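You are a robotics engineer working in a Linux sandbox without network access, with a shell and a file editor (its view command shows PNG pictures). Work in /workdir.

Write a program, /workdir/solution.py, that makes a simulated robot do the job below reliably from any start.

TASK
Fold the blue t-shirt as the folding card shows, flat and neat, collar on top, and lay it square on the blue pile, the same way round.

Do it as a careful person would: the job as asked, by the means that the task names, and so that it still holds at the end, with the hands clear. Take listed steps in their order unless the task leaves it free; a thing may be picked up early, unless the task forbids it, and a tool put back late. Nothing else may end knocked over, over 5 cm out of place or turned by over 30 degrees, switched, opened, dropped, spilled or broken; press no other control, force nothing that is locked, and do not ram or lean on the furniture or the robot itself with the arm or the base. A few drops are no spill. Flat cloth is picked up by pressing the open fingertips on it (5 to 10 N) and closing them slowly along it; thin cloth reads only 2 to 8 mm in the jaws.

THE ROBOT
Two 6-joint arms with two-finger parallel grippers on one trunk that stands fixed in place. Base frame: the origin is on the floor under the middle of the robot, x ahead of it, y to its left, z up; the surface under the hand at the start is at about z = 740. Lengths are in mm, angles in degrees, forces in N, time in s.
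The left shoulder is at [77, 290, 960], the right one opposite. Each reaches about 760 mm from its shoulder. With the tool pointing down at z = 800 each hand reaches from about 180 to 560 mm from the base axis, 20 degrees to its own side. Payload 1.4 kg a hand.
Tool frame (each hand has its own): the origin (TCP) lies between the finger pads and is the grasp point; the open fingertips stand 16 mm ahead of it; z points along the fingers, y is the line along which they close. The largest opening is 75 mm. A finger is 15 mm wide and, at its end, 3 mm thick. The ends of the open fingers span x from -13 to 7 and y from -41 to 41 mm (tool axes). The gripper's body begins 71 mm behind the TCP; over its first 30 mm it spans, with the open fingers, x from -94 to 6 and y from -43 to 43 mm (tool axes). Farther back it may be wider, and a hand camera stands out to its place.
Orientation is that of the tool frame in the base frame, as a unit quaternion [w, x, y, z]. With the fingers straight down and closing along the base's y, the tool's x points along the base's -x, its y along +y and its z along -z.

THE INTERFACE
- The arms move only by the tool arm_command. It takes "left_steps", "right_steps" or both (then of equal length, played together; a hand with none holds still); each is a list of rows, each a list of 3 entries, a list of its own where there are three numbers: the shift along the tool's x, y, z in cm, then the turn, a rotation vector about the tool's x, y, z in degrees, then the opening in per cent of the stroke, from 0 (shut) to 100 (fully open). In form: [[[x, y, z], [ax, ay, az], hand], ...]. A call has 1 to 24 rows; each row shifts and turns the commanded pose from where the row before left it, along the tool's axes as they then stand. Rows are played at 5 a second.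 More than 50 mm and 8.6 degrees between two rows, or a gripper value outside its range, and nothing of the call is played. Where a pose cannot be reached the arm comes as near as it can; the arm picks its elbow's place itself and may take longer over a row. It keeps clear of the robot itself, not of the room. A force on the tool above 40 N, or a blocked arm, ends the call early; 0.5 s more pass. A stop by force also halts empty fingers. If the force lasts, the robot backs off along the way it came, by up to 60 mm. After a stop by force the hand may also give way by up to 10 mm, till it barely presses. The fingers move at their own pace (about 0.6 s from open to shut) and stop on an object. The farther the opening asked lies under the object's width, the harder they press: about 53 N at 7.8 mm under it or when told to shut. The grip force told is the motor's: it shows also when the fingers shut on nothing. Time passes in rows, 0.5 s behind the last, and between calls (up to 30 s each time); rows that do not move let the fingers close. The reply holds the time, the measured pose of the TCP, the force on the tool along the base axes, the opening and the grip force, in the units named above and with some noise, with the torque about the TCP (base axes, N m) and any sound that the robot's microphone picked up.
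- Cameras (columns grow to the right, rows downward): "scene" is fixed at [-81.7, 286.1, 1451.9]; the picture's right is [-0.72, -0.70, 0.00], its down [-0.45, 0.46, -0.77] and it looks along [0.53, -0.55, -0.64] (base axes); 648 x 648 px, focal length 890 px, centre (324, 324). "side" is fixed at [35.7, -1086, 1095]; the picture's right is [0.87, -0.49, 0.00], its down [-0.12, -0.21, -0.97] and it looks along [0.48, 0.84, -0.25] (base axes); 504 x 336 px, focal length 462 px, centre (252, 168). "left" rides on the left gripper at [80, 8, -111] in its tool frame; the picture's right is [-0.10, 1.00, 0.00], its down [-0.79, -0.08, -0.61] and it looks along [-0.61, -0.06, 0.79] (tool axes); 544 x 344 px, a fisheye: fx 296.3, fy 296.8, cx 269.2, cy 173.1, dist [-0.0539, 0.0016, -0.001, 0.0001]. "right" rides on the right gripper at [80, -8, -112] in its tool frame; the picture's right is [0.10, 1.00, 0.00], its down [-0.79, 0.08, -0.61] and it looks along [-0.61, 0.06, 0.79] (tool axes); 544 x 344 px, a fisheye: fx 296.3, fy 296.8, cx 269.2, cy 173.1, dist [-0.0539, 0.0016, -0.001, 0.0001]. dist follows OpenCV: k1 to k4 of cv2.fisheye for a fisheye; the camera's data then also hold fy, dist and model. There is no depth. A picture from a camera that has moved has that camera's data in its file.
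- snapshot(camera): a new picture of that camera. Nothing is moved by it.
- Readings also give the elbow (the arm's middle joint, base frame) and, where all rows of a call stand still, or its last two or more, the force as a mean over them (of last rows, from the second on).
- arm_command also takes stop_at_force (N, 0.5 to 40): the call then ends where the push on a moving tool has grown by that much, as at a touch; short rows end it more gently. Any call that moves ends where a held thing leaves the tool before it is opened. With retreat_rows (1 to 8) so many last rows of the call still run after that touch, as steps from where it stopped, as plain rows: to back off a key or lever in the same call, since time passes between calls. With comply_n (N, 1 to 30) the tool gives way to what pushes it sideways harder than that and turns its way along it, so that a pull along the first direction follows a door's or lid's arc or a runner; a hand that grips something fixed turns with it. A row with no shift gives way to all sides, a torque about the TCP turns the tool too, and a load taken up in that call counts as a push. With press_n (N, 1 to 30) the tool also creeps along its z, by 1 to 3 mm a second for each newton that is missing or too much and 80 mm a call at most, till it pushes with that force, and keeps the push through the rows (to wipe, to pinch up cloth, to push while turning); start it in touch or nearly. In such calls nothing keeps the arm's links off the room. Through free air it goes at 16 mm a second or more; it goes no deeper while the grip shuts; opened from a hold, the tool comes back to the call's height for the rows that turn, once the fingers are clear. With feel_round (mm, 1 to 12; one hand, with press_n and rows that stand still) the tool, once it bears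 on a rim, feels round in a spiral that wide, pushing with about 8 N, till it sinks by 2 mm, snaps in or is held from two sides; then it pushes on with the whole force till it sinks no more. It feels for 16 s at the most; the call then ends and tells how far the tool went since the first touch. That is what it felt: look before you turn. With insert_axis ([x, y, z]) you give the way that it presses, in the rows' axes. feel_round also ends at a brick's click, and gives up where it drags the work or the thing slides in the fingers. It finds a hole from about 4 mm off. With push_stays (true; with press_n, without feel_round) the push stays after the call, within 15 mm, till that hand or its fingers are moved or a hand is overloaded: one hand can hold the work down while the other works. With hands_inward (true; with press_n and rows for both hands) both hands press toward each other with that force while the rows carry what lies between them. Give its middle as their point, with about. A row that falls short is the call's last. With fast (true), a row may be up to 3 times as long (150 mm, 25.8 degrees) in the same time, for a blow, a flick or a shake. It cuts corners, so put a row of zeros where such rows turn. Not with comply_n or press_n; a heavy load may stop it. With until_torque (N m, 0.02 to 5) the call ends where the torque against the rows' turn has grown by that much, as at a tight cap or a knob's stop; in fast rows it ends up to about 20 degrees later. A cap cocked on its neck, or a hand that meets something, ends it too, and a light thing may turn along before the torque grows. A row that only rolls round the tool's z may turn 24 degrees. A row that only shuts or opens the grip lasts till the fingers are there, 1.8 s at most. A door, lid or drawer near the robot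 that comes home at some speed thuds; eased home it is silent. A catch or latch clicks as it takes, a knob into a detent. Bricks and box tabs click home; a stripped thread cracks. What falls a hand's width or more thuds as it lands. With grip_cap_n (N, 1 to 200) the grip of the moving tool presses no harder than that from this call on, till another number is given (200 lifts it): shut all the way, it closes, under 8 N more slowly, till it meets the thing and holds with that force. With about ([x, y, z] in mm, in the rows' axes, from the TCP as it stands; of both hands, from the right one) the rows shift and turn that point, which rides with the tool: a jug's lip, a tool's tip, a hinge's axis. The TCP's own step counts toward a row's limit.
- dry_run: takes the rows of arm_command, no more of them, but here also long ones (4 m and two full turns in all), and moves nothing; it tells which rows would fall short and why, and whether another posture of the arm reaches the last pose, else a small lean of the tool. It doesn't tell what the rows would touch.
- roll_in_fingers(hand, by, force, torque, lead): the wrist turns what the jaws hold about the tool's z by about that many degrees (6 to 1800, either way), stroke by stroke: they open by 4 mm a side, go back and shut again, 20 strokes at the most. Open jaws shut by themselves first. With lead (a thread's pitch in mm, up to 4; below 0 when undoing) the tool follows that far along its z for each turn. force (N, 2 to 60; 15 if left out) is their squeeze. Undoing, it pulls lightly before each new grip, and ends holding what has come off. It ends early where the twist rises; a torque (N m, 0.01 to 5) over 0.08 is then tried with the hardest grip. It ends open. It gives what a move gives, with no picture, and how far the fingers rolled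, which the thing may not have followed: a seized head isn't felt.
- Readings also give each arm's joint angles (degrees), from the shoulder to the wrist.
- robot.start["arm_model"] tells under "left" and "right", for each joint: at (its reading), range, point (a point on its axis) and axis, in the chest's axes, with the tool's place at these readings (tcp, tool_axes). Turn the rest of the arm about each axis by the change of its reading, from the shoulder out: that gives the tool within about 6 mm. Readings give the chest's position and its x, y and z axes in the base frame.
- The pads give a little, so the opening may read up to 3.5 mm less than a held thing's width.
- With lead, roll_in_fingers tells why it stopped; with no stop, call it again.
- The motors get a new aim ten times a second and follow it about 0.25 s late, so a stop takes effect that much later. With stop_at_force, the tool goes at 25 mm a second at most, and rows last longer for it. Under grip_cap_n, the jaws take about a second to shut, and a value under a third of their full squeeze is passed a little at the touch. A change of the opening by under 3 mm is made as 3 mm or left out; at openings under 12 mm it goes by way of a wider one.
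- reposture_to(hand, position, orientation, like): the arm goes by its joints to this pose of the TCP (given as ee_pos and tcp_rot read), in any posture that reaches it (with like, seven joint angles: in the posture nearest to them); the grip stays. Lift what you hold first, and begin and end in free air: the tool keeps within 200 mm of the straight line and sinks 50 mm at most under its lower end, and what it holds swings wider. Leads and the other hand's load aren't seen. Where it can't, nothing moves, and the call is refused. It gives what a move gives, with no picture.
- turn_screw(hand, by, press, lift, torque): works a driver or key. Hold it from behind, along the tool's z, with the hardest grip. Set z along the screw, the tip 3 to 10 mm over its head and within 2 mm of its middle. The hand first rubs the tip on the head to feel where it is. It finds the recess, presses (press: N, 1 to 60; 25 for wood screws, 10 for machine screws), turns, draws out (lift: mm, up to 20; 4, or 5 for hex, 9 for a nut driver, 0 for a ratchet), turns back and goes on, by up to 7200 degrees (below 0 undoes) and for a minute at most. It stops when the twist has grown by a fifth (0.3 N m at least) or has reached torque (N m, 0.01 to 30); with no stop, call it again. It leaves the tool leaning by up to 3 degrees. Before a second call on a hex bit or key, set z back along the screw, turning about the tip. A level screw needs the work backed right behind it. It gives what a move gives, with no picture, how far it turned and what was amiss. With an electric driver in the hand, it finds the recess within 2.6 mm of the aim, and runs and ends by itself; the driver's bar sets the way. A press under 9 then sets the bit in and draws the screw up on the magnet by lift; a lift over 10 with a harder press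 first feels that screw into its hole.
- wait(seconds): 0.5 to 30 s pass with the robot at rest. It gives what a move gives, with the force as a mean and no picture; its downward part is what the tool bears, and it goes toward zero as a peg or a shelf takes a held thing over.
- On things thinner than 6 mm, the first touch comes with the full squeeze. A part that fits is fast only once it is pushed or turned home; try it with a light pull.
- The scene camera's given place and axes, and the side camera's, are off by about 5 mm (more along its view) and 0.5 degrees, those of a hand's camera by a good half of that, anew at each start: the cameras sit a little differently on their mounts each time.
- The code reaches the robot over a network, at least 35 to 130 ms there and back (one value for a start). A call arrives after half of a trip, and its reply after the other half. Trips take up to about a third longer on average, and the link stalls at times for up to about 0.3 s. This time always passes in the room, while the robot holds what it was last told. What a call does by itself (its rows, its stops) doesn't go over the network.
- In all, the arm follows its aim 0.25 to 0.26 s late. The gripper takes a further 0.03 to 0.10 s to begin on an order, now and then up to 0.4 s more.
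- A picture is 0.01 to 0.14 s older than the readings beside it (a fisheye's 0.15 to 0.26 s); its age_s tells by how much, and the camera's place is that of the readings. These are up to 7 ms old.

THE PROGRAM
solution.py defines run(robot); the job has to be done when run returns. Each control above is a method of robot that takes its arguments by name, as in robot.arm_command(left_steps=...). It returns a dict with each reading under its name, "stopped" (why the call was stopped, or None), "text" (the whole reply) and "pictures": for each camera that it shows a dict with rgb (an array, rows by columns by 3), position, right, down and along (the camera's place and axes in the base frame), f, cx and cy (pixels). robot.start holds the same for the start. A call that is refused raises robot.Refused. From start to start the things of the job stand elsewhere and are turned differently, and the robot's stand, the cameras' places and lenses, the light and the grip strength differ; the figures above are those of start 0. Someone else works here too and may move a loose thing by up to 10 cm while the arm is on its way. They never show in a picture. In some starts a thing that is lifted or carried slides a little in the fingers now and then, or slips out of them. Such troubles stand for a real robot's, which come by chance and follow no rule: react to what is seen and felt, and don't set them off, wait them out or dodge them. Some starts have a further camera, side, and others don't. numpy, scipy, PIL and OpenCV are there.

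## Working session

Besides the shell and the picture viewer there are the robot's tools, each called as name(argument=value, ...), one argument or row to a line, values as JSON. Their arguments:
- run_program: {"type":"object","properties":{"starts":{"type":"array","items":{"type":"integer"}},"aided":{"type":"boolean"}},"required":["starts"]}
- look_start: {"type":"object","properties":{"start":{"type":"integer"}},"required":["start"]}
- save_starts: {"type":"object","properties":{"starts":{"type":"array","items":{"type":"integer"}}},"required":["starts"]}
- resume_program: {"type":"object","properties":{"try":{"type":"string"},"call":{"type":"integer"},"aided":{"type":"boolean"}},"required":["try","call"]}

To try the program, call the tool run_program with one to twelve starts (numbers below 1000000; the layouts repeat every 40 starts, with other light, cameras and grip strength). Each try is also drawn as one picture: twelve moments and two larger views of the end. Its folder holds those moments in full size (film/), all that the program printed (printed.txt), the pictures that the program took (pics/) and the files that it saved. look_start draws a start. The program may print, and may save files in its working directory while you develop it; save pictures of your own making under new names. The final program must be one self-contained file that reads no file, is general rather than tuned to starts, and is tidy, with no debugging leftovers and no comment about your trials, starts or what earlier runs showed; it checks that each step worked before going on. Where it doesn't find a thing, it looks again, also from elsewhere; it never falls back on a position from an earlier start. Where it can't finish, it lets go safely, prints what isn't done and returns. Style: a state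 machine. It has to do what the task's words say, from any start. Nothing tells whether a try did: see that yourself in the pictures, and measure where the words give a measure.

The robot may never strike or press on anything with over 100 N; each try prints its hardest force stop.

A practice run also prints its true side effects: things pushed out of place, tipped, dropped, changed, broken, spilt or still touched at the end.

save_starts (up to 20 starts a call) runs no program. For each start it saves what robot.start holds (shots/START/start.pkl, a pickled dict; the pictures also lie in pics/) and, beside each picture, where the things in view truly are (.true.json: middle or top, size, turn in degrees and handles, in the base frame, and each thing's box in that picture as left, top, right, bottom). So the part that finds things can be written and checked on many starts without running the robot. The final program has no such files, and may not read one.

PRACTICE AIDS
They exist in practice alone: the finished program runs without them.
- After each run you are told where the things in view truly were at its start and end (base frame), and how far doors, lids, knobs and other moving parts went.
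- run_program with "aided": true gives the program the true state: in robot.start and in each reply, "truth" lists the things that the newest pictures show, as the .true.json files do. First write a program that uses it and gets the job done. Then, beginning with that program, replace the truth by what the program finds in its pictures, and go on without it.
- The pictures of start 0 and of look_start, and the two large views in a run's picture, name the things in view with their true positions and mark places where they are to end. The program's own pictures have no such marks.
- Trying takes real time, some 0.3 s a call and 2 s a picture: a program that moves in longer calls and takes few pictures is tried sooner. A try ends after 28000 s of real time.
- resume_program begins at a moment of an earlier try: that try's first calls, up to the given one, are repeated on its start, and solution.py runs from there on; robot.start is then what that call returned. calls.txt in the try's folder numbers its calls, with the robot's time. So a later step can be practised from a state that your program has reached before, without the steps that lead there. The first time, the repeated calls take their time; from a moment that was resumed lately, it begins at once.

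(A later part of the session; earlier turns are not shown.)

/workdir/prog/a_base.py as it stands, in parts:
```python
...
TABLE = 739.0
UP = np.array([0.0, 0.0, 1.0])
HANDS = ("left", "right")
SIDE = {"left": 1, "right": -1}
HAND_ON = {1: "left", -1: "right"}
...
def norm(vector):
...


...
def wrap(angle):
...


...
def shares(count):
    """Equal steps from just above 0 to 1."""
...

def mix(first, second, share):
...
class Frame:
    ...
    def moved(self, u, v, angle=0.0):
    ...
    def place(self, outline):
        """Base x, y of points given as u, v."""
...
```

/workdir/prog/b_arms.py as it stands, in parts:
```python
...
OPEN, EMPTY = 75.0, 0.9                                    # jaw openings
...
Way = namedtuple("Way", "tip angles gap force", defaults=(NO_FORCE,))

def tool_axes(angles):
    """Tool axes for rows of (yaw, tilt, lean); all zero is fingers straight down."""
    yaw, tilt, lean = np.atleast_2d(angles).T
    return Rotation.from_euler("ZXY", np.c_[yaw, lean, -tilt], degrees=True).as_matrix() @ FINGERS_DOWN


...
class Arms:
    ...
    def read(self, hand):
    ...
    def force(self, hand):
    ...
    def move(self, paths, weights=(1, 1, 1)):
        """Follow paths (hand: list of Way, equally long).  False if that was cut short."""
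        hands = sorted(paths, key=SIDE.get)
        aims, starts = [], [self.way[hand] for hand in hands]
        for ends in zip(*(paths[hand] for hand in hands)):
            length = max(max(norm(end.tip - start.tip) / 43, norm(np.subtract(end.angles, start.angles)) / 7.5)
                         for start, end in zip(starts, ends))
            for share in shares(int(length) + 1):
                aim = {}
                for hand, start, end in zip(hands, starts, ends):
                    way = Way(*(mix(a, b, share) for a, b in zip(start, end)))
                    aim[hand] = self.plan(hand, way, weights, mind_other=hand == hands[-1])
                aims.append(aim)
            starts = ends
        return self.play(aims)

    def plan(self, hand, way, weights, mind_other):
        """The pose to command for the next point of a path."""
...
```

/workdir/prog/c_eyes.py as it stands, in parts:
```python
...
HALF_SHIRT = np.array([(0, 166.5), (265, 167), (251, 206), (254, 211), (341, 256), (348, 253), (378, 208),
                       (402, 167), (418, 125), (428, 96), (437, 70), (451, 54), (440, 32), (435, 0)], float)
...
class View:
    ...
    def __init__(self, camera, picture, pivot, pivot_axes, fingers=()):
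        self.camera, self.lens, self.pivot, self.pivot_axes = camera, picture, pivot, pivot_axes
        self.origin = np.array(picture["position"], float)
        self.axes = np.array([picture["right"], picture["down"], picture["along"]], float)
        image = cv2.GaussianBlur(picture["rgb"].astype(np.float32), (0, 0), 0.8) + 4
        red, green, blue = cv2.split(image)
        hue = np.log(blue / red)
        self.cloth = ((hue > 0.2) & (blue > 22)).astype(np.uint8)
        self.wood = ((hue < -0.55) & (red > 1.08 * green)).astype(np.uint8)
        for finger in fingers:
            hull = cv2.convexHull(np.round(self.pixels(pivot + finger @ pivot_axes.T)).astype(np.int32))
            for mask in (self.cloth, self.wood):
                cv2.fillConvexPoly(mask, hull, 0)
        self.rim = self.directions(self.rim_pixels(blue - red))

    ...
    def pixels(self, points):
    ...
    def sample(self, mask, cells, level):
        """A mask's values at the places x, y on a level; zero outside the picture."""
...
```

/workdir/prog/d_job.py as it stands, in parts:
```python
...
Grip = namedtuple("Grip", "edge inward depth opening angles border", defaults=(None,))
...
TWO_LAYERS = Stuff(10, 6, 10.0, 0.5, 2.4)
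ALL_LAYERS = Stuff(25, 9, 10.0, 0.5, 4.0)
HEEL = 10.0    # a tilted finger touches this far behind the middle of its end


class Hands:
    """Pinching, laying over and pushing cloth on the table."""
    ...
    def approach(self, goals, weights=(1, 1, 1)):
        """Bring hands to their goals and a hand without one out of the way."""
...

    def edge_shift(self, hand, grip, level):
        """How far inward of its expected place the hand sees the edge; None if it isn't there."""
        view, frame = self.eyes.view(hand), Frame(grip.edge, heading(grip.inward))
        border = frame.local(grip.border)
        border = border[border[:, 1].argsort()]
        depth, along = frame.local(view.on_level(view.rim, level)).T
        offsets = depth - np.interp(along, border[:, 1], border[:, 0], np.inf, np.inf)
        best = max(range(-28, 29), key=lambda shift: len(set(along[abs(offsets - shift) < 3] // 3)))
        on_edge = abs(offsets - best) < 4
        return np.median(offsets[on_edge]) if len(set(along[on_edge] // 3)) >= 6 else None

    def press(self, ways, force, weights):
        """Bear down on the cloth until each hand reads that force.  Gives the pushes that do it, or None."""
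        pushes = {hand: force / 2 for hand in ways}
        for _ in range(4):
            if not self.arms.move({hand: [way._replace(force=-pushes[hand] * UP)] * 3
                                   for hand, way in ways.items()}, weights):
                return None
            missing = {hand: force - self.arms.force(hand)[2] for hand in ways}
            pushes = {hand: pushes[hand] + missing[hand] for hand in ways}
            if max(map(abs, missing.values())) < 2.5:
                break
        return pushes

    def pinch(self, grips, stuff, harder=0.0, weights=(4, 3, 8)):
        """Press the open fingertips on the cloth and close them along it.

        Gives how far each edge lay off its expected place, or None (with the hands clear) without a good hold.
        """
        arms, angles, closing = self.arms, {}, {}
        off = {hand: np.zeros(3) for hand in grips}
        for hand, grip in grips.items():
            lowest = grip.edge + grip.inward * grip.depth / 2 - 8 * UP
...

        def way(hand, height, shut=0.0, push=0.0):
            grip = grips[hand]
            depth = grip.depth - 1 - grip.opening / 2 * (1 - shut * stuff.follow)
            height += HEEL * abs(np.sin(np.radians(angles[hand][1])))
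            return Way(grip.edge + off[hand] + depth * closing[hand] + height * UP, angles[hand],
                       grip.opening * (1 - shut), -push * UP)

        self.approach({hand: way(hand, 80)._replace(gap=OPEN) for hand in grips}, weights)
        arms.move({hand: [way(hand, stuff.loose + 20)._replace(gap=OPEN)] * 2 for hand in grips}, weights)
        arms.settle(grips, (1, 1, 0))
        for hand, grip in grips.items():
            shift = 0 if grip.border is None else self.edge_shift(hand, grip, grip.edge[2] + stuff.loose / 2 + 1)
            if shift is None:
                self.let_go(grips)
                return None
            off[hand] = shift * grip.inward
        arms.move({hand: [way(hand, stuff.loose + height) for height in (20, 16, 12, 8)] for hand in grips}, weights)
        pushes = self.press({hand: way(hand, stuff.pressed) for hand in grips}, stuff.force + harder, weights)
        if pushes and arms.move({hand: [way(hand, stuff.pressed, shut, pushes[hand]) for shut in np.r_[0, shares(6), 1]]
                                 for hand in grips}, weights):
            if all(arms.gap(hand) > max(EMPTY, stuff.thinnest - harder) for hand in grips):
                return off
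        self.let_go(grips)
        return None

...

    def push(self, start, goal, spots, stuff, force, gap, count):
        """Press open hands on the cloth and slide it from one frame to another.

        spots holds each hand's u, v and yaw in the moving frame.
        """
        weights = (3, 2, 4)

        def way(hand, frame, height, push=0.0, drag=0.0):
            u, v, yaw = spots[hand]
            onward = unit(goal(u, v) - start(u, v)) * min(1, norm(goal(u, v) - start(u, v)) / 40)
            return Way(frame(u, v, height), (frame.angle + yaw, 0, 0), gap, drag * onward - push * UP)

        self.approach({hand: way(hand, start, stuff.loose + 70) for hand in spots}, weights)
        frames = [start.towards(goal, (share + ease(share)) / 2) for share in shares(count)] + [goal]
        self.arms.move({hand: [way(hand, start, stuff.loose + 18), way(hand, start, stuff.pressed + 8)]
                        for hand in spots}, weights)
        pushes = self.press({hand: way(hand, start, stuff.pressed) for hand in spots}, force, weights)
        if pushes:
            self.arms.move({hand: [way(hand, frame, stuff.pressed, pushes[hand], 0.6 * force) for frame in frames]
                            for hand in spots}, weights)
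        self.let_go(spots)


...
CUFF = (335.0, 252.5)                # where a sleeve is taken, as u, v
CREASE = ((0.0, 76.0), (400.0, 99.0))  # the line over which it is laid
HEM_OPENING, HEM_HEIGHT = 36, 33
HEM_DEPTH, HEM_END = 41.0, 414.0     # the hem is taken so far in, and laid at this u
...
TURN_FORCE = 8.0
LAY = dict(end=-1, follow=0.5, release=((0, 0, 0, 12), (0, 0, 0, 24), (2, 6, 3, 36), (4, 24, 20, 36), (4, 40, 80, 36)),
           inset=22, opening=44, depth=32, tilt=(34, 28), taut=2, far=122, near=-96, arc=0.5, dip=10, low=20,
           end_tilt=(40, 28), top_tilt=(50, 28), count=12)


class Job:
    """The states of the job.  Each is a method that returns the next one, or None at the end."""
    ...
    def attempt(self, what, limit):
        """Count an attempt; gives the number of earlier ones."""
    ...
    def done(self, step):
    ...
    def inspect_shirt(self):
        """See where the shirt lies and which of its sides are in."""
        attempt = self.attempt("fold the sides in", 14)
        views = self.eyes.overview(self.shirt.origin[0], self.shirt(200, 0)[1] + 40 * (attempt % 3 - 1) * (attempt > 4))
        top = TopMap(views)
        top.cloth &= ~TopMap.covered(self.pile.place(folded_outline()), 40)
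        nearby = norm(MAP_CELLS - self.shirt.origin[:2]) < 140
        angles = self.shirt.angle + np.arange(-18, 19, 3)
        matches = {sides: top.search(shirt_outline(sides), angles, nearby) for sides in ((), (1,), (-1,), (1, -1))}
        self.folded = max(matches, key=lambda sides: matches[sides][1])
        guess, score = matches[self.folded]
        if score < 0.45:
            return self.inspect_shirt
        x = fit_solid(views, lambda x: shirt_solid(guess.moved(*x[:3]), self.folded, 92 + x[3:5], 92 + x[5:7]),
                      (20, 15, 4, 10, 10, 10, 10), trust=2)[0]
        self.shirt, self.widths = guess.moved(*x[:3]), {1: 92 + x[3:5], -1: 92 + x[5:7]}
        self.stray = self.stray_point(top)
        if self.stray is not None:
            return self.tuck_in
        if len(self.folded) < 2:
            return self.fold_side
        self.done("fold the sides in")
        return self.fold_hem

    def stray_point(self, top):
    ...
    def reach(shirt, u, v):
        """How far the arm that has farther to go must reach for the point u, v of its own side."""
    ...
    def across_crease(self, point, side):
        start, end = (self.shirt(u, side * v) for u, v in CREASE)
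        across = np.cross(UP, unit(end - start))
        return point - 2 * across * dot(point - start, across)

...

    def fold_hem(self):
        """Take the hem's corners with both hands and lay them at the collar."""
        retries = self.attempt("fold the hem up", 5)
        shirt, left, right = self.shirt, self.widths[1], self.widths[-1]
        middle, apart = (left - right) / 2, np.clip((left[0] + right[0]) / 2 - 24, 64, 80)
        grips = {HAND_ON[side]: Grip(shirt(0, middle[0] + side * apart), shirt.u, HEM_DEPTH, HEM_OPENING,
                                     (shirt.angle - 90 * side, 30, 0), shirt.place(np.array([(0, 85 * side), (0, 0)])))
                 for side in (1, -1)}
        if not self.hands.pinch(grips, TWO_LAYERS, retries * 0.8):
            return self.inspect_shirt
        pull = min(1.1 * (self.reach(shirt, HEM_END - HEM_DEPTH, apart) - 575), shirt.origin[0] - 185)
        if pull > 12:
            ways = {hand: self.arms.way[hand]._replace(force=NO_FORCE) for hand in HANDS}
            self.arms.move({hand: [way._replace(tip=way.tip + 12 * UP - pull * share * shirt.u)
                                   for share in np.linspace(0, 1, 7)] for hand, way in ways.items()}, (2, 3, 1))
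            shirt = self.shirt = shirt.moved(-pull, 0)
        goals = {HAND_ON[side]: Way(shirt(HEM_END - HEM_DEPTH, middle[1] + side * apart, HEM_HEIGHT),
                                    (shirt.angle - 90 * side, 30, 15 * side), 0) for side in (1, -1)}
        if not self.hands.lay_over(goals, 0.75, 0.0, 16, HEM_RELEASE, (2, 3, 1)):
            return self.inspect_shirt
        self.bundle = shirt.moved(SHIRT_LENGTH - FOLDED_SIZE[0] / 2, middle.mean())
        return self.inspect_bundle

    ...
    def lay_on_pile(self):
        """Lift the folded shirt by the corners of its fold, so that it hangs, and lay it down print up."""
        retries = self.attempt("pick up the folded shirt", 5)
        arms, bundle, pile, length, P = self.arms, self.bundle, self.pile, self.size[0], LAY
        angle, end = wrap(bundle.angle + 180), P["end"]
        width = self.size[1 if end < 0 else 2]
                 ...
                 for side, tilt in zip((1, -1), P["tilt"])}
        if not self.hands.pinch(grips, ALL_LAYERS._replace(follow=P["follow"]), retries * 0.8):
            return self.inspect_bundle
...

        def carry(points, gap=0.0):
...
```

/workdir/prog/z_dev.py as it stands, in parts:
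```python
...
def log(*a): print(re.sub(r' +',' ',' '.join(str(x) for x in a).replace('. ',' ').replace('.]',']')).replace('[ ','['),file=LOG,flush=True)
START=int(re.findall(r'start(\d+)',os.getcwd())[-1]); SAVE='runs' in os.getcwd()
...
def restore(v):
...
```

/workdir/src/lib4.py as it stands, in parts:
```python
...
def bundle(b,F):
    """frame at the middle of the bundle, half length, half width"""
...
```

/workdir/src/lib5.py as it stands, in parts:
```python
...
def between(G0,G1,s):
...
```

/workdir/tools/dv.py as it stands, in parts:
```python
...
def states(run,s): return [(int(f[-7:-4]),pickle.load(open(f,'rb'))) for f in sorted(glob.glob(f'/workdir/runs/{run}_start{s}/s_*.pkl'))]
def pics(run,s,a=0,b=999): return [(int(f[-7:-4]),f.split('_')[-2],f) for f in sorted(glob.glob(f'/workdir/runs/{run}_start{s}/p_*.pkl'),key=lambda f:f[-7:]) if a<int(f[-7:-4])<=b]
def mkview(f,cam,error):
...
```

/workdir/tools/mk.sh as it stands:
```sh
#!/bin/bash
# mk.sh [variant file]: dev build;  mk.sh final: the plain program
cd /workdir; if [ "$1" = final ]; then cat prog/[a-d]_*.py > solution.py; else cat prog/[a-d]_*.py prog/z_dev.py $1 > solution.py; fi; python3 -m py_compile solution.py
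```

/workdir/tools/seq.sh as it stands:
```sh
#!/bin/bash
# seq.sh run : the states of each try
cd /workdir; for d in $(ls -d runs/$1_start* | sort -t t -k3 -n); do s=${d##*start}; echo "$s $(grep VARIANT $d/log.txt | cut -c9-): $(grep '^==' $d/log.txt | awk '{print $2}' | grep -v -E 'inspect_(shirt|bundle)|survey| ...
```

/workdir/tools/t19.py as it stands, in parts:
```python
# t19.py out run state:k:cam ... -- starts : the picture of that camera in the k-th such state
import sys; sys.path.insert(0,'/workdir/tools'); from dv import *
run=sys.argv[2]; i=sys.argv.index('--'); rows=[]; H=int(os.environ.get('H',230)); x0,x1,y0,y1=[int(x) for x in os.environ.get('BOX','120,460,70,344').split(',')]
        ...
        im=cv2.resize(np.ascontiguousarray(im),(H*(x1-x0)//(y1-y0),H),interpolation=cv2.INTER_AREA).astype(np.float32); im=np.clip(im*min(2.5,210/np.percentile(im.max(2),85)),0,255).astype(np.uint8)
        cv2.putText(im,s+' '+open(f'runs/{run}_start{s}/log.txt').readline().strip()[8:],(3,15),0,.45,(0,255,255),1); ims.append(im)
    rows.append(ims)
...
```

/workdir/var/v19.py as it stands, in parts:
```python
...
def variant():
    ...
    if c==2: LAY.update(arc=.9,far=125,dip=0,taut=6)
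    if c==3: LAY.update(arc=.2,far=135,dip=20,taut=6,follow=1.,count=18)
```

View /workdir/v/a.png

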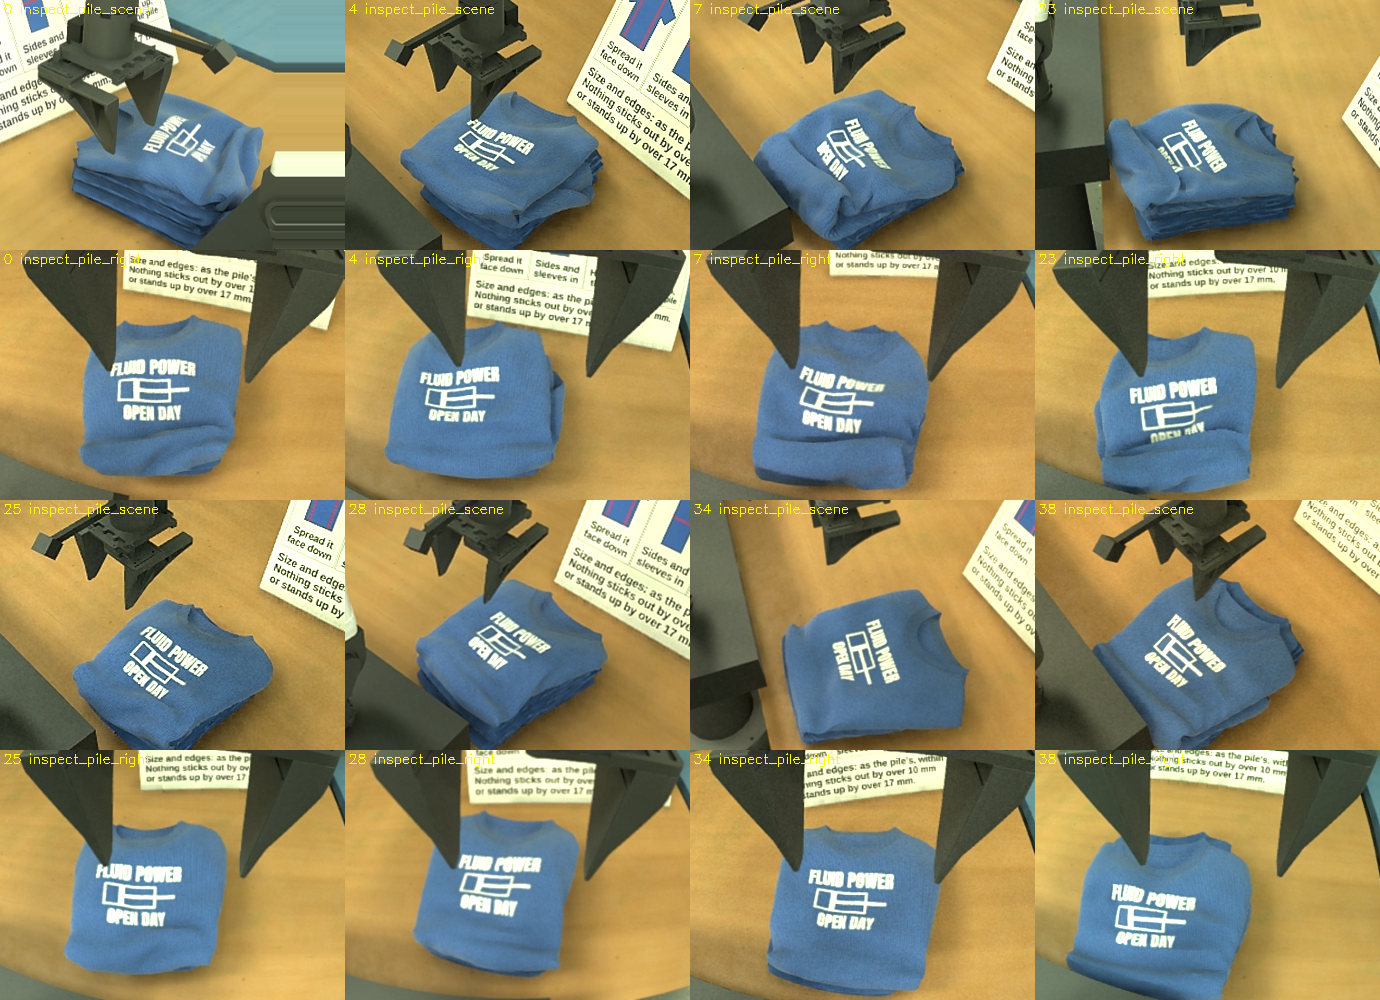

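```bash
cd /workdir; cp -r prog prog_019; python3 - <<'EOF'
import re
p='prog/c_eyes.py'; s=open(p).read()
old=s[s.index("        for finger in fingers:"):s.index("        self.rim = self.directions")]
new='''        self.shown = np.ones_like(self.cloth)
        for finger in fingers:
            hull = cv2.convexHull(np.round(self.pixels(pivot + finger @ pivot_axes.T)).astype(np.int32))
            for mask in (self.cloth, self.wood, self.shown):
                cv2.fillConvexPoly(mask, hull, 0)
'''
s=s.replace(old,new); open(p,'w').write(s)

p='prog/d_job.py'; s=open(p).read()
old=s[s.index("    def edge_shift("):s.index("    def pinch(")]
new='''    def edge_shift(self, hand, grip, level):
        """How far inward of its expected place the hand sees the edge; None if it isn't there."""
        view, depths = self.eyes.view(hand), np.arange(-40.0, 41.0)
        lines = mix(*grip.border, shares(24)[:, None])[:, None] + np.outer(depths, grip.inward[:2])
        cloth, shown = (view.sample(mask, lines, level) for mask in (view.cloth, view.shown))
        edges = np.cumsum(shown * 1 - cloth * 2, 1).argmax(1)
        found = [depths[at] + 0.5 for at, blue, seen in zip(edges, cloth, shown)
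                 if 6 <= at < len(depths) - 7 and seen[at - 5:at + 7].all()
                 and blue[at + 1:].sum() > 0.8 * seen[at + 1:].sum()]
        return np.median(found) if len(found) >= 6 else None

    def press(self, ways, force, weights):
        """Bear down on the cloth until each hand reads that force.  Gives the pushes that do it, or None."""
        pushes = {hand: force / 2 for hand in ways}
        for _ in range(4):
            paths = {}
            steps = int(max(norm(way.tip - self.arms.way[hand].tip) for hand, way in ways.items()) / 4) + 1
            for hand, way in ways.items():
                goal = way._replace(force=-pushes[hand] * UP)
                paths[hand] = [between(self.arms.way[hand], goal, share) for share in shares(steps)] + [goal] * 2
            if not self.arms.move(paths, weights):
                return None
            missing = {hand: force - self.arms.force(hand)[2] for hand in ways}
            pushes = {hand: pushes[hand] + missing[hand] for hand in ways}
            if max(map(abs, missing.values())) < 2.5:
                break
        return pushes

'''
s=s.replace(old,new)
s=s.replace('''        self.approach({hand: way(hand, 80)._replace(gap=OPEN) for hand in grips}, weights)
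        arms.move({hand: [way(hand, stuff.loose + 20)._replace(gap=OPEN)] * 2 for hand in grips}, weights)
''','''        def hover(hand, height):
            """Wide open, for a free view, where the trunk leaves room for that."""
            above = way(hand, height)
            return above._replace(gap=OPEN) if above.tip[0] > NEAREST + 22 or abs(closing[hand][0]) < 0.6 else above

        self.approach({hand: hover(hand, 80) for hand in grips}, weights)
        arms.move({hand: [hover(hand, stuff.loose + 20)] * 2 for hand in grips}, weights)
''')
s=s.replace('''        arms.move({hand: [way(hand, stuff.loose + height) for height in (20, 16, 12, 8)] for hand in grips}, weights)
''','''        arms.move({hand: [way(hand, stuff.loose + height) for height in (20, 17, 14)] for hand in grips}, weights)
''')
s=s.replace('''        self.arms.move({hand: [way(hand, start, stuff.loose + 18), way(hand, start, stuff.pressed + 8)]
                        for hand in spots}, weights)
''','''        self.arms.move({hand: [way(hand, start, stuff.loose + 5)] for hand in spots}, weights)
''')
s=s.replace('''HEEL = 10.0    # a tilted finger touches this far behind the middle of its end
''','''HEEL = 10.0        # a tilted finger touches this far behind the middle of its end
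NEAREST = 228.0    # nearer to the trunk than this x, a hand can't pinch a hem
''')
s=s.replace('''        self.done("fold the sides in")
        return self.fold_hem
''','''        self.done("fold the sides in")
        return self.make_room if self.hem_room() < 0 else self.fold_hem
''')
s=s.replace('''    def fold_hem(self):
''','''    def hem_room(self):
        """How much nearer to the trunk the hem could lie and still be pinched."""
        return min(self.shirt(HEM_DEPTH - HEM_OPENING / 2, v)[0] for v in (-70, 70)) - NEAREST

    def make_room(self):
        """Slide the strip away from the trunk, by its far end."""
        self.attempt("make room at the hem", 3)
        goal = self.shirt.moved(22 - self.hem_room(), 0)
        self.hands.push(self.shirt, goal, {hand: (300, 62 * SIDE[hand], -90 * SIDE[hand]) for hand in HANDS},
                        TWO_LAYERS._replace(loose=25), 4.5, 60, 8, 30)
        self.shirt = goal
        return self.inspect_shirt

    def fold_hem(self):
''')
s=s.replace("def push(self, start, goal, spots, stuff, force, gap, count):","def push(self, start, goal, spots, stuff, force, gap, count, tilt=0.0):")
s=s.replace("(frame.angle + yaw, 0, 0), gap, drag","(frame.angle + yaw, tilt, 0), gap, drag")
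s=s.replace("pull = min(1.1 * (self.reach(shirt, HEM_END - HEM_DEPTH, apart) - 575), shirt.origin[0] - 185)","pull = min(1.1 * (self.reach(shirt, HEM_END - HEM_DEPTH, apart) - 575), self.hem_room())")
s=s.replace("shirt.place(np.array([(0, 85 * side), (0, 0)])))","shirt.place(np.array([(0, 75 * side), (0, 0)])))")
# crease per side
s=s.replace("CREASE = ((0.0, 76.0), (400.0, 99.0))  # the line over which it is laid","CREASE = {1: ((0.0, 68.0), (400.0, 91.0)), -1: ((0.0, 71.0), (400.0, 94.0))}  # the line over which it is laid")
s=s.replace("for u, v in CREASE)","for u, v in CREASE[side])")
s=s.replace('''LAY = dict(end=-1, follow=0.5,''','''LAY = dict(follow=0.5,''').replace("taut=2, far=122, near=-96, arc=0.5, dip=10, low=20,","taut=6, far=122, near=-110, arc=0.1, dip=30, low=20,").replace("count=12)\n\n\nclass Job","count=18)\n\n\nclass Job")
old=s[s.index('''        angle, end = wrap(bundle.angle + 180), P["end"]'''):s.index('''        if not self.hands.pinch(grips, ALL_LAYERS._replace(follow''')]
new='''        angle, end = wrap(bundle.angle + 180), -1
        corner = self.size[1] / 2 - P["inset"]
        grips = {HAND_ON[side]: Grip(bundle(-length / 2, -side * corner), bundle.u, P["depth"], P["opening"],
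                                     (angle - 90 * side, tilt, 0),
                                     bundle.place(np.array([(-length / 2, -side * corner), (-length / 2, 0)])))
                 for side, tilt in zip((1, -1), P["tilt"])}
'''
s=s.replace(old,new)
open(p,'w').write(s)

p='prog/b_arms.py'; s=open(p).read()
s=s.replace('''def tool_axes(angles):''','''def between(first, second, share):
    return Way(*(mix(a, b, share) for a, b in zip(first, second)))


def tool_axes(angles):''')
s=s.replace('''                    way = Way(*(mix(a, b, share) for a, b in zip(start, end)))
                    aim[hand] = self.plan(hand, way, weights, mind_other=hand == hands[-1])''','''                    aim[hand] = self.plan(hand, between(start, end, share), weights, mind_other=hand == hands[-1])''')
open(p,'w').write(s)
EOF
cat > var/v20.py <<'EOF'
PLAN={0:(0,0),3:(0,1),7:(0,2),17:(1,0),23:(1,1),24:(1,2),25:(2,0),28:(2,1),29:(2,2),34:(0,0),38:(1,0),4:(2,0)}
def variant():
    global CREASE
    a,c=PLAN[START]; log('VARIANT',a,c)
    if a==1: CREASE={1:((0,64),(400,87)),-1:((0,68),(400,91))}
    if a==2: CREASE={1:((0,72),(400,89)),-1:((0,74),(400,92))}
    if c==1: LAY.update(far=135,dip=20,arc=.2)
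    if c==2: LAY.update(far=110,dip=35,arc=0)
EOF
tools/mk.sh var/v20.py
cat > tools/t20.py <<'EOF'
# offline test of edge_shift on stored hover pictures
import sys; sys.path.insert(0,'/workdir/tools'); from dv import *
run=sys.argv[1]
for s in sys.argv[2:]:
    st=states(run,s); out=[]
    old=re.findall(r'shift (\w+) (\S+)',open(f'runs/{run}_start{s}/log.txt').read()); k=0
    for i,(n,d) in enumerate(st):
        J=restore(d['job']); err=restore(d['eyes'])['error']; n1=st[i+1][0] if i+1<len(st) else 999
        for _,c,f in pics(run,s,n,n1):
            if 'hover' not in f: continue
            v=mkview(f,c,err); side=SIDE[c]; sh=J['shirt']
            if d['name']=='fold_side': g=Grip(sh(CUFF[0],side*CUFF[1]),-side*sh.v,0,0,0,sh.place(HALF_SHIRT[3:5]*[1,side])); lv=TABLE+2.5
            elif d['name']=='fold_hem': g=Grip(sh(0,0),sh.u,0,0,0,sh.place(np.array([(0,75*side),(0,0)]))); lv=TABLE+6
            else: b=J['bundle']; L=J['size'][0]; g=Grip(b(0,0),b.u,0,0,0,b.place(np.array([(-L/2,-side*(J['size'][1]/2-22)),(-L/2,0)]))); lv=TABLE+13.5
            class E: view=staticmethod(lambda h:v)
            r=Hands(None,E).edge_shift(c,g,lv); o=old[k][1]; k+=1
            out.append('%s%s %s/%s'%(d['name'].replace('fold_','')[0],c[0],r,o[:4]))
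    print(s,' | '.join(out))
EOF
python3 tools/t20.py 019 0 4 7 17 23 25 28 29 34 38
```

```text
0 sr -1.5/-1.7 | sl -2.5/-2.9 | hl -2.5/-3.3 | hr 2.5/1.50 | ll 12.5/11.2 | lr -2.0/-2.4
4 sr 5.5/4.46 | sl -11.5/-12. | sl -4.5/-5.9 | sl -4.5/-5.3 | hl -5.5/-6.9 | hr -0.5/-3.3 | hl -7.5/-8.6 | hr -2.5/-3.5 | ll 13.5/14.0 | lr 9.5/7.91
7 sr -0.5/-0.6 | sl 0.5/-0.0 | hl 6.5/6.18 | hr -11.5/-12. | ll 9.5/5.55 | lr 17.5/15.5
17 sr 1.5/-0.3 | sl -3.5/-4.0 | hl -4.5/-5.4 | hr -5.5/-5.8 | ll 18.5/None | ll 20.5/None | ll 20.5/None | ll 21.5/None | ll 18.5/None
23 sr -3.5/-4.4 | sl -7.5/-7.3 | hl 14.5/13.5 | hr 6.5/5.35 | hl 7.5/7.05 | hr 0.0/-0.9 | ll -9.5/-11. | lr 1.5/1.55 | ll -7.5/-8.3 | lr 1.5/1.03
25 sr -0.5/-1.4 | sl -0.5/-0.4 | hl 2.0/1.04 | hr -6.5/-7.5 | ll 9.5/13.8 | lr 5.0/1.93
28 sr -3.5/-4.4 | sr 1.5/0.69 | sl -8.5/-9.4 | hl -5.5/-6.7 | hr -1.5/-0.9 | ll 9.5/5.49 | lr 9.5/-1.6 | ll 7.0/6.60 | lr 4.5/6.82 | ll 1.5/0.43 | lr 2.5/4.29
29 sr 1.5/0.33 | sl -17.5/-18. | sl -12.5/-13. | hl 8.5/8.36 | hr 5.5/2.45 | ll -8.5/-9.0 | lr 4.5/None | ll -8.5/None | ll -9.5/-9.1 | lr 2.5/None | ll -6.5/-6.3 | lr 5.5/None | ll -7.5/-6.8 | lr 5.5/None
34 sr -4.5/-4.7 | sl -2.5/-2.6 | hl 7.5/6.84 | hr 10.0/9.43 | ll 3.5/1.88 | lr -6.5/-7.9 | ll 2.5/1.47 | lr -15.5/-16.
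38 sr -3.0/-3.8 | sl -9.5/-10. | hl 5.0/0.90 | hr -1.5/-2.1 | ll -7.5/-8.8 | lr 4.5/3.96
```

run_program(
  starts=[0,3,7,17,23,24,25,28,29,34,38,4],
  aided=true,
)

```text
start 0: the program ran to its end; ended at 190 s after 113 calls; force stops 0; side effects: none; picture: runs/020_start0/film.png
truly, at the start (base frame, mm): blue t-shirt middle [465.0, -4.0, 742.0], its own corners (two of the hem, then the upper outer ends) [[268.0, -211.0, 742.0], [207.0, 117.0, 742.0], [531.0, 265.0, 743.0], [625.0, -231.0, 743.0]], the middle of its top edge [664.0, 34.0, 742.0], 100% lying open; folded blue t-shirt middle [312.0, -438.0, 792.0], turned -84.0 degrees; folded blue t-shirt middle [324.0, -433.0, 771.0], turned -83.0 degrees; folded blue t-shirt middle [318.0, -431.0, 750.0], turned -85.0 degrees
truly, at the end (base frame, mm): blue t-shirt middle [274.0, -438.0, 816.0], its own corners (two of the hem, then the upper outer ends) [[323.0, -355.0, 806.0], [379.0, -486.0, 809.0], [341.0, -394.0, 803.0], [330.0, -481.0, 828.0]], the middle of its top edge [385.0, -418.0, 804.0], 27% lying open; folded blue t-shirt middle [312.0, -438.0, 792.0], turned -84.0 degrees; folded blue t-shirt middle [324.0, -433.0, 771.0], turned -83.0 degrees; folded blue t-shirt middle [318.0, -431.0, 750.0], turned -85.0 degrees; folding card middle [608.0, -539.0, 873.0], turned -100.0 degrees; grey tote middle [596.0, 600.0, 777.0], turned 0.0 degrees

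start 3: the program ran to its end; ended at 266 s after 179 calls; force stops 0; side effects: none; picture: runs/020_start3/film.png
truly, at the start (base frame, mm): blue t-shirt middle [425.0, 40.0, 742.0], its own corners (two of the hem, then the upper outer ends) [[196.0, -131.0, 742.0], [191.0, 202.0, 742.0], [534.0, 293.0, 742.0], [544.0, -210.0, 743.0]], the middle of its top edge [628.0, 43.0, 742.0], 100% lying open; folded blue t-shirt middle [378.0, -363.0, 792.0], turned -109.0 degrees; folded blue t-shirt middle [386.0, -370.0, 771.0], turned -107.0 degrees; folded blue t-shirt middle [382.0, -361.0, 750.0], turned -110.0 degrees
truly, at the end (base frame, mm): blue t-shirt middle [407.0, -28.0, 752.0], its own corners (two of the hem, then the upper outer ends) [[296.0, 41.0, 754.0], [293.0, -76.0, 764.0], [381.0, 27.0, 750.0], [384.0, -82.0, 745.0]], the middle of its top edge [306.0, -26.0, 742.0], 25% lying open; folded blue t-shirt middle [378.0, -363.0, 792.0], turned -109.0 degrees; folded blue t-shirt middle [386.0, -370.0, 771.0], turned -107.0 degrees; folded blue t-shirt middle [382.0, -361.0, 750.0], turned -110.0 degrees; folding card middle [703.0, -442.0, 873.0], turned -84.0 degrees

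start 7: the program ran to its end; ended at 179 s after 112 calls; force stops 0; side effects: none; picture: runs/020_start7/film.png
truly, at the start (base frame, mm): blue t-shirt middle [447.0, 48.0, 742.0], its own corners (two of the hem, then the upper outer ends) [[206.0, -104.0, 742.0], [226.0, 228.0, 742.0], [576.0, 294.0, 743.0], [547.0, -210.0, 743.0]], the middle of its top edge [650.0, 37.0, 742.0], 100% lying open; folded blue t-shirt middle [323.0, -371.0, 792.0], turned -87.0 degrees; folded blue t-shirt middle [336.0, -370.0, 771.0], turned -86.0 degrees; folded blue t-shirt middle [330.0, -367.0, 750.0], turned -89.0 degrees
truly, at the end (base frame, mm): blue t-shirt middle [291.0, -373.0, 817.0], its own corners (two of the hem, then the upper outer ends) [[363.0, -329.0, 804.0], [359.0, -425.0, 805.0], [338.0, -323.0, 826.0], [358.0, -402.0, 817.0]], the middle of its top edge [405.0, -347.0, 804.0], 28% lying open; folded blue t-shirt middle [323.0, -371.0, 792.0], turned -87.0 degrees; folded blue t-shirt middle [336.0, -370.0, 771.0], turned -86.0 degrees; folded blue t-shirt middle [330.0, -367.0, 750.0], turned -89.0 degrees

start 17: the program ran to its end; ended at 116 s after 74 calls; force stops 0; side effects: none; picture: runs/020_start17/film.png
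truly, at the start (base frame, mm): blue t-shirt middle [438.0, 39.0, 742.0], its own corners (two of the hem, then the upper outer ends) [[205.0, -126.0, 742.0], [208.0, 207.0, 742.0], [555.0, 290.0, 743.0], [550.0, -215.0, 743.0]], the middle of its top edge [641.0, 37.0, 742.0], 100% lying open; folded blue t-shirt middle [318.0, -428.0, 792.0], turned -90.0 degrees; folded blue t-shirt middle [331.0, -429.0, 771.0], turned -89.0 degrees; folded blue t-shirt middle [322.0, -426.0, 750.0], turned -92.0 degrees
truly, at the end (base frame, mm): blue t-shirt middle [454.0, 38.0, 748.0], its own corners (two of the hem, then the upper outer ends) [[229.0, 11.0, 746.0], [236.0, 107.0, 746.0], [564.0, -31.0, 755.0], [569.0, 83.0, 753.0]], the middle of its top edge [651.0, 29.0, 742.0], 47% lying open; folded blue t-shirt middle [318.0, -428.0, 792.0], turned -90.0 degrees; folded blue t-shirt middle [331.0, -429.0, 771.0], turned -89.0 degrees; folded blue t-shirt middle [322.0, -426.0, 750.0], turned -92.0 degrees; folding card middle [636.0, -526.0, 873.0], turned -73.0 degrees

start 23: the program ran to its end; ended at 9 s after 9 calls; force stops 1, the hardest at 40 N; side effects: none; picture: runs/020_start23/film.png
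truly, at the start (base frame, mm): blue t-shirt middle [435.0, 44.0, 742.0], its own corners (two of the hem, then the upper outer ends) [[188.0, -99.0, 742.0], [221.0, 233.0, 742.0], [574.0, 284.0, 743.0], [524.0, -218.0, 743.0]], the middle of its top edge [637.0, 24.0, 742.0], 100% lying open; folded blue t-shirt middle [300.0, -420.0, 792.0], turned -84.0 degrees; folded blue t-shirt middle [313.0, -416.0, 771.0], turned -83.0 degrees; folded blue t-shirt middle [306.0, -413.0, 750.0], turned -85.0 degrees
truly, at the end (base frame, mm): blue t-shirt middle [435.0, 44.0, 742.0], its own corners (two of the hem, then the upper outer ends) [[188.0, -99.0, 742.0], [221.0, 233.0, 742.0], [574.0, 284.0, 743.0], [524.0, -218.0, 743.0]], the middle of its top edge [637.0, 24.0, 742.0], 100% lying open; folded blue t-shirt middle [300.0, -420.0, 792.0], turned -84.0 degrees; folded blue t-shirt middle [313.0, -416.0, 771.0], turned -83.0 degrees; folded blue t-shirt middle [306.0, -413.0, 750.0], turned -85.0 degrees; folding card middle [638.0, -477.0, 873.0], turned -75.0 degrees

start 24: the program ran to its end; ended at 187 s after 107 calls; force stops 0; side effects: none; picture: runs/020_start24/film.png
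truly, at the start (base frame, mm): blue t-shirt middle [433.0, 17.0, 742.0], its own corners (two of the hem, then the upper outer ends) [[215.0, -166.0, 742.0], [190.0, 166.0, 742.0], [528.0, 278.0, 743.0], [567.0, -226.0, 743.0]], the middle of its top edge [635.0, 33.0, 742.0], 100% lying open; folded blue t-shirt middle [335.0, -365.0, 792.0], turned -71.0 degrees; folded blue t-shirt middle [346.0, -364.0, 771.0], turned -70.0 degrees; folded blue t-shirt middle [338.0, -359.0, 750.0], turned -72.0 degrees
truly, at the end (base frame, mm): blue t-shirt middle [310.0, -390.0, 817.0], its own corners (two of the hem, then the upper outer ends) [[373.0, -306.0, 805.0], [383.0, -443.0, 822.0], [353.0, -313.0, 817.0], [370.0, -451.0, 828.0]], the middle of its top edge [425.0, -380.0, 804.0], 27% lying open; folded blue t-shirt middle [335.0, -365.0, 792.0], turned -71.0 degrees; folded blue t-shirt middle [346.0, -364.0, 771.0], turned -70.0 degrees; folded blue t-shirt middle [338.0, -359.0, 750.0], turned -72.0 degrees; folding card middle [708.0, -466.0, 873.0], turned -94.0 degrees

start 25: the program ran to its end; ended at 186 s after 113 calls; force stops 0; side effects: none; picture: runs/020_start25/film.png
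truly, at the start (base frame, mm): blue t-shirt middle [444.0, 54.0, 742.0], its own corners (two of the hem, then the upper outer ends) [[211.0, -110.0, 742.0], [215.0, 223.0, 742.0], [559.0, 304.0, 741.0], [556.0, -200.0, 743.0]], the middle of its top edge [647.0, 52.0, 742.0], 100% lying open; folded blue t-shirt middle [330.0, -392.0, 792.0], turned -86.0 degrees; folded blue t-shirt middle [343.0, -389.0, 771.0], turned -85.0 degrees; folded blue t-shirt middle [337.0, -386.0, 750.0], turned -87.0 degrees
truly, at the end (base frame, mm): blue t-shirt middle [302.0, -392.0, 816.0], its own corners (two of the hem, then the upper outer ends) [[370.0, -334.0, 819.0], [359.0, -469.0, 821.0], [371.0, -350.0, 812.0], [351.0, -431.0, 814.0]], the middle of its top edge [404.0, -364.0, 804.0], 27% lying open; folded blue t-shirt middle [330.0, -392.0, 792.0], turned -86.0 degrees; folded blue t-shirt middle [343.0, -389.0, 771.0], turned -85.0 degrees; folded blue t-shirt middle [337.0, -386.0, 750.0], turned -87.0 degrees

start 28: the program ran to its end; ended at 204 s after 122 calls; force stops 0; side effects: none; picture: runs/020_start28/film.png
truly, at the start (base frame, mm): blue t-shirt middle [426.0, 15.0, 742.0], its own corners (two of the hem, then the upper outer ends) [[203.0, -163.0, 742.0], [187.0, 170.0, 742.0], [528.0, 273.0, 743.0], [553.0, -231.0, 743.0]], the middle of its top edge [629.0, 25.0, 742.0], 100% lying open; folded blue t-shirt middle [316.0, -370.0, 792.0], turned -100.0 degrees; folded blue t-shirt middle [325.0, -380.0, 771.0], turned -98.0 degrees; folded blue t-shirt middle [320.0, -374.0, 750.0], turned -101.0 degrees
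truly, at the end (base frame, mm): blue t-shirt middle [291.0, -374.0, 815.0], its own corners (two of the hem, then the upper outer ends) [[385.0, -312.0, 810.0], [352.0, -455.0, 813.0], [356.0, -335.0, 809.0], [336.0, -435.0, 818.0]], the middle of its top edge [401.0, -392.0, 804.0], 27% lying open; folded blue t-shirt middle [316.0, -370.0, 792.0], turned -99.0 degrees; folded blue t-shirt middle [325.0, -380.0, 771.0], turned -98.0 degrees; folded blue t-shirt middle [320.0, -374.0, 750.0], turned -101.0 degrees; folding card middle [610.0, -515.0, 873.0], turned -92.0 degrees

start 29: the program ran to its end; ended at 183 s after 118 calls; force stops 0; side effects: none; picture: runs/020_start29/film.png
truly, at the start (base frame, mm): blue t-shirt middle [461.0, 54.0, 742.0], its own corners (two of the hem, then the upper outer ends) [[244.0, -130.0, 742.0], [217.0, 202.0, 742.0], [555.0, 315.0, 743.0], [596.0, -188.0, 743.0]], the middle of its top edge [663.0, 70.0, 742.0], 100% lying open; folded blue t-shirt middle [315.0, -375.0, 792.0], turned -92.0 degrees; folded blue t-shirt middle [325.0, -378.0, 771.0], turned -91.0 degrees; folded blue t-shirt middle [319.0, -374.0, 750.0], turned -94.0 degrees
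truly, at the end (base frame, mm): blue t-shirt middle [281.0, -376.0, 815.0], its own corners (two of the hem, then the upper outer ends) [[368.0, -323.0, 809.0], [361.0, -460.0, 820.0], [320.0, -349.0, 808.0], [338.0, -422.0, 820.0]], the middle of its top edge [390.0, -384.0, 804.0], 29% lying open; folded blue t-shirt middle [315.0, -375.0, 792.0], turned -92.0 degrees; folded blue t-shirt middle [325.0, -378.0, 771.0], turned -91.0 degrees; folded blue t-shirt middle [319.0, -374.0, 750.0], turned -94.0 degrees; folding card middle [662.0, -471.0, 873.0], turned -79.0 degrees

start 34: the program ran to its end; ended at 118 s after 79 calls; force stops 0; side effects: none; picture: runs/020_start34/film.png
truly, at the start (base frame, mm): blue t-shirt middle [436.0, 66.0, 742.0], its own corners (two of the hem, then the upper outer ends) [[203.0, -99.0, 742.0], [206.0, 234.0, 742.0], [553.0, 317.0, 743.0], [549.0, -188.0, 743.0]], the middle of its top edge [639.0, 64.0, 742.0], 100% lying open; folded blue t-shirt middle [301.0, -439.0, 792.0], turned -93.0 degrees; folded blue t-shirt middle [311.0, -443.0, 771.0], turned -92.0 degrees; folded blue t-shirt middle [305.0, -439.0, 750.0], turned -94.0 degrees
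truly, at the end (base frame, mm): blue t-shirt middle [450.0, 74.0, 747.0], its own corners (two of the hem, then the upper outer ends) [[230.0, 54.0, 758.0], [232.0, 130.0, 747.0], [566.0, 17.0, 754.0], [575.0, 106.0, 758.0]], the middle of its top edge [646.0, 82.0, 742.0], 50% lying open; folded blue t-shirt middle [301.0, -439.0, 792.0], turned -93.0 degrees; folded blue t-shirt middle [311.0, -443.0, 771.0], turned -92.0 degrees; folded blue t-shirt middle [305.0, -439.0, 750.0], turned -94.0 degrees; folding card middle [652.0, -481.0, 873.0], turned -79.0 degrees

start 38: the program ran to its end; ended at 201 s after 121 calls; force stops 0; side effects: none; picture: runs/020_start38/film.png
truly, at the start (base frame, mm): blue t-shirt middle [416.0, 92.0, 742.0], its own corners (two of the hem, then the upper outer ends) [[196.0, -90.0, 742.0], [174.0, 243.0, 742.0], [514.0, 352.0, 743.0], [548.0, -152.0, 743.0]], the middle of its top edge [618.0, 106.0, 742.0], 100% lying open; folded blue t-shirt middle [302.0, -366.0, 792.0], turned -83.0 degrees; folded blue t-shirt middle [314.0, -361.0, 771.0], turned -82.0 degrees; folded blue t-shirt middle [307.0, -358.0, 750.0], turned -85.0 degrees
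truly, at the end (base frame, mm): blue t-shirt middle [295.0, -369.0, 816.0], its own corners (two of the hem, then the upper outer ends) [[356.0, -268.0, 811.0], [366.0, -455.0, 806.0], [339.0, -316.0, 819.0], [387.0, -349.0, 804.0]], the middle of its top edge [413.0, -367.0, 804.0], 31% lying open; folded blue t-shirt middle [301.0, -366.0, 792.0], turned -83.0 degrees; folded blue t-shirt middle [314.0, -361.0, 771.0], turned -82.0 degrees; folded blue t-shirt middle [307.0, -358.0, 750.0], turned -85.0 degrees; folding card middle [675.0, -441.0, 873.0], turned -92.0 degrees

start 4: the program ran to its end; ended at 199 s after 116 calls; force stops 0; side effects: none; picture: runs/020_start4/film.png
truly, at the start (base frame, mm): blue t-shirt middle [440.0, 88.0, 742.0], its own corners (two of the hem, then the upper outer ends) [[255.0, -129.0, 742.0], [175.0, 194.0, 742.0], [491.0, 361.0, 743.0], [612.0, -129.0, 743.0]], the middle of its top edge [637.0, 137.0, 742.0], 100% lying open; folded blue t-shirt middle [352.0, -346.0, 792.0], turned -79.0 degrees; folded blue t-shirt middle [364.0, -340.0, 771.0], turned -78.0 degrees; folded blue t-shirt middle [357.0, -336.0, 750.0], turned -81.0 degrees
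truly, at the end (base frame, mm): blue t-shirt middle [309.0, -338.0, 810.0], its own corners (two of the hem, then the upper outer ends) [[380.0, -240.0, 800.0], [409.0, -436.0, 802.0], [351.0, -303.0, 810.0], [364.0, -373.0, 812.0]], the middle of its top edge [418.0, -302.0, 804.0], 31% lying open; folded blue t-shirt middle [352.0, -346.0, 792.0], turned -79.0 degrees; folded blue t-shirt middle [364.0, -340.0, 771.0], turned -78.0 degrees; folded blue t-shirt middle [357.0, -336.0, 750.0], turned -81.0 degrees; folding card middle [624.0, -478.0, 873.0], turned -92.0 degrees
```

```bash
cd /workdir; tools/seq.sh 020; cut -c1-230 runs/020_start23/log.txt | tail -12; for s in 17 34 3; do echo; grep -E '^==|shift|shirt \[|bundle \[|GIVE|!' runs/020_start$s/log.txt | cut -c1-170 | tail -22 | sed 's/array//g'; done; python3 tools/pv.py v/a.png 230 020 "0 7 24 25/28 29 38 4" inspect_pile_scene inspect_pile_right
```

```text
0 0 0: sidex2 tuck_in hem turnx3 lay ip   [0!] neck [75 12 2] corners [[-121 -77] [81 -88] [53 100] [-139 72]] top 37
3 0 1: sidex2 hemx2 turnx3 layx6  GIVEUP could not pick up the folded shirt [0!] 
4 2 0: sidex2 hemx2 turnx3 lay ip   [1!] neck [73 31 2] corners [[-137 -69] [66 -79] [59 120] [-142 100]] top 31
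7 0 2: sidex2 hemx2 turnx3 lay ip   [0!] neck [83 20 2] corners [[-123 -82] [80 -82] [68 108] [-130 71]] top 39
17 1 0: sidex2 hemx6  GIVEUP could not fold the hem up [0!] 
23 1 1: side  GIVEUP a hand was stopped on its way [1!] 
24 1 2: sidex2 make_room hem turnx3 lay ip   [0!] neck [80 -43 2] corners [[-123 -80] [62 -122] [89 47] [-117 68]] top 38
25 2 0: sidex2 hemx2 turnx3 lay ip   [0!] neck [76 23 2] corners [[-122 -77] [78 -88] [63 111] [-130 73]] top 34
28 2 1: sidex3 make_room hem turnx3 lay ip   [0!] neck [87 -8 2] corners [[77 -106] [78 88] [-114 74] [-122 -84]] top 36
29 2 2: sidex2 hem turnx3 layx2 ip   [0!] neck [75 -6 2] corners [[57 -105] [76 95] [-119 92] [-128 -89]] top 35
34 0 0: sidex2 hemx6  GIVEUP could not fold the hem up [0!] 
38 1 0: sidex2 make_room hemx2 turnx3 lay ip   [2!] neck [111 -15 2] corners [[-110 -83] [99 -105] [85 121] [-98 74]] top 39
 errors {'left': array([-2.5, -2.7, -0.9, -3.3, 2.3, 2.3]), 'right': array([0.5, -1.9, 0.2, 3 , 2.3, -4.8]), 'scene': array([0.1, -0.3, 0.3, -0.6, -8.3, -3.5])} edge (array([147., 0]), 0.0) strain -34
 shirt [198 67.9] -5.1 () {} None
 T survey own [[5, -167, 3], [8, 166, 3], [355, 249, 4], [350, -256, 4]] neck [441, -5, 3] corners [[350, -256], [355, 249], [8, 166], [5, -167]] top 9
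 pile [296.4 -421.1] 5.3 ERR (array([-3.7, -0.8]), -0.7)
== draw_near call 4 t1 real13
== fold_side call 4 t1 real13
 ! stopped in row 8 (right hand): the force on the tool passed its limit at 40 N (the readings are from after the stop); the commanded pose is now the measured one
 #5 travel t6 | r [489 -204 822] A[-18 -1 -1] e[0 0 0] r[0 0 0] F[6 2 -1] g75.1 | l [298 312 911] A[-0 -1 0] e[0 0 0] r[0 0 0] F[3 0 0] g75.1 CUT
GIVEUP a hand was stopped on its way
 #6 let_go t7 | r [489 -204 892] A[-18 2 -1] e[6 0 15] r[-0 3 2] F[0 -1 1] g75.1 | l [298 312 981] A[-0 -1 0] e[3 1 6] r[1 2 0] F[-1 -1 -0] g75.1 
 #7 travel t9 | r [290 -310 910] A[0 0 0] e[4 -3 3] r[-0 2 -0] F[3 1 1] g75.1 | l [300 330 910] A[0 0 0] e[-5 -1 3] r[1 -0 0] F[-0 -1 2] g75.1 
END t9 real22 ['fold the sides in', 'fold the hem up', 'lay the shirt on the pile']

== fold_hem call 30 t46 real317
 shift left None
== inspect_shirt call 34 t56 real334
 shirt [222.8 50 ] -2.7 (1, -1) {1: ([77.8, 82.1]), -1: ([69.3, 84.3])} None
== fold_hem call 38 t59 real343
 shift left None
== inspect_shirt call 42 t68 real359
 shirt [222.8 54.7] -3.0 (1, -1) {1: ([75.4, 81.2]), -1: ([73.6, 84.9])} None
== fold_hem call 46 t72 real368
 shift left None
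== inspect_shirt call 50 t81 real385
 shirt [222.8 51.1] -2.7 (1, -1) {1: ([76.1, 82.1]), -1: ([70.2, 84.7])} None
== fold_hem call 54 t85 real394
 shift left None
== inspect_shirt call 58 t95 real411
 shirt [223.3 50.2] -2.5 (1, -1) {1: ([78.3, 82.9]), -1: ([69.8, 84 ])} None
== fold_hem call 62 t98 real419
 shift left None
== inspect_shirt call 66 t106 real437
 shirt [222.2 46.6] -2.1 (1, -1) {1: ([81.5, 82.8]), -1: ([67.6, 83.9])} None
== fold_hem call 70 t110 real447
GIVEUP could not fold the hem up

 shift left 7.5
 shift right 10.5
== inspect_shirt call 39 t60 real448
 shirt [226.4 68.7] 2.2 (1, -1) {1: ([83.2, 92.5]), -1: ([82.6, 92.5])} None
== fold_hem call 43 t63 real459
 shift left None
== inspect_shirt call 47 t73 real472
 shirt [227.3 70.1] 1.6 (1, -1) {1: ([81.8, 96.2]), -1: ([83.4, 89.5])} None
== fold_hem call 51 t76 real481
 shift left None
== inspect_shirt call 55 t85 real493
 shirt [227.1 71.7] 1.8 (1, -1) {1: ([79.2, 90.6]), -1: ([86.1, 92.8])} None
== fold_hem call 59 t88 real503
 shift left None
== inspect_shirt call 63 t97 real512
 shirt [226 72.8] 1.5 (1, -1) {1: ([82.3, 92.3]), -1: ([84.6, 90.9])} None
== fold_hem call 67 t101 real521
 shift left None
== inspect_shirt call 71 t109 real529
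 shirt [226.5 71.2] 1.7 (1, -1) {1: ([79.5, 91.2]), -1: ([86 , 92.7])} None
== fold_hem call 75 t113 real537
GIVEUP could not fold the hem up

 bundle [398.4 -25.2] 179.4 [215.4 184.8 192.5]
== find_pile call 116 t183 real1222
== lay_on_pile call 121 t188 real1231
 shift left -9.0
 shift right 20.5
== inspect_bundle call 130 t203 real1319
 bundle [397.4 -21.9] 178.8 [214.2 180.8 192.2]
== find_pile call 134 t207 real1331
== lay_on_pile call 139 t212 real1341
 shift left -7.5
 shift right 18.5
== inspect_bundle call 148 t227 real1426
 bundle [397.7 -22.3] 179.5 [213.8 183 188.2]
== find_pile call 152 t231 real1437
== lay_on_pile call 157 t236 real1444
 shift left -7.5
 shift right 22.0
== inspect_bundle call 166 t251 real1517
 bundle [398.5 -19.2] 180.4 [214.3 185.2 193.5]
== find_pile call 170 t255 real1527
== lay_on_pile call 175 t261 real1534
GIVEUP could not pick up the folded shirt
```

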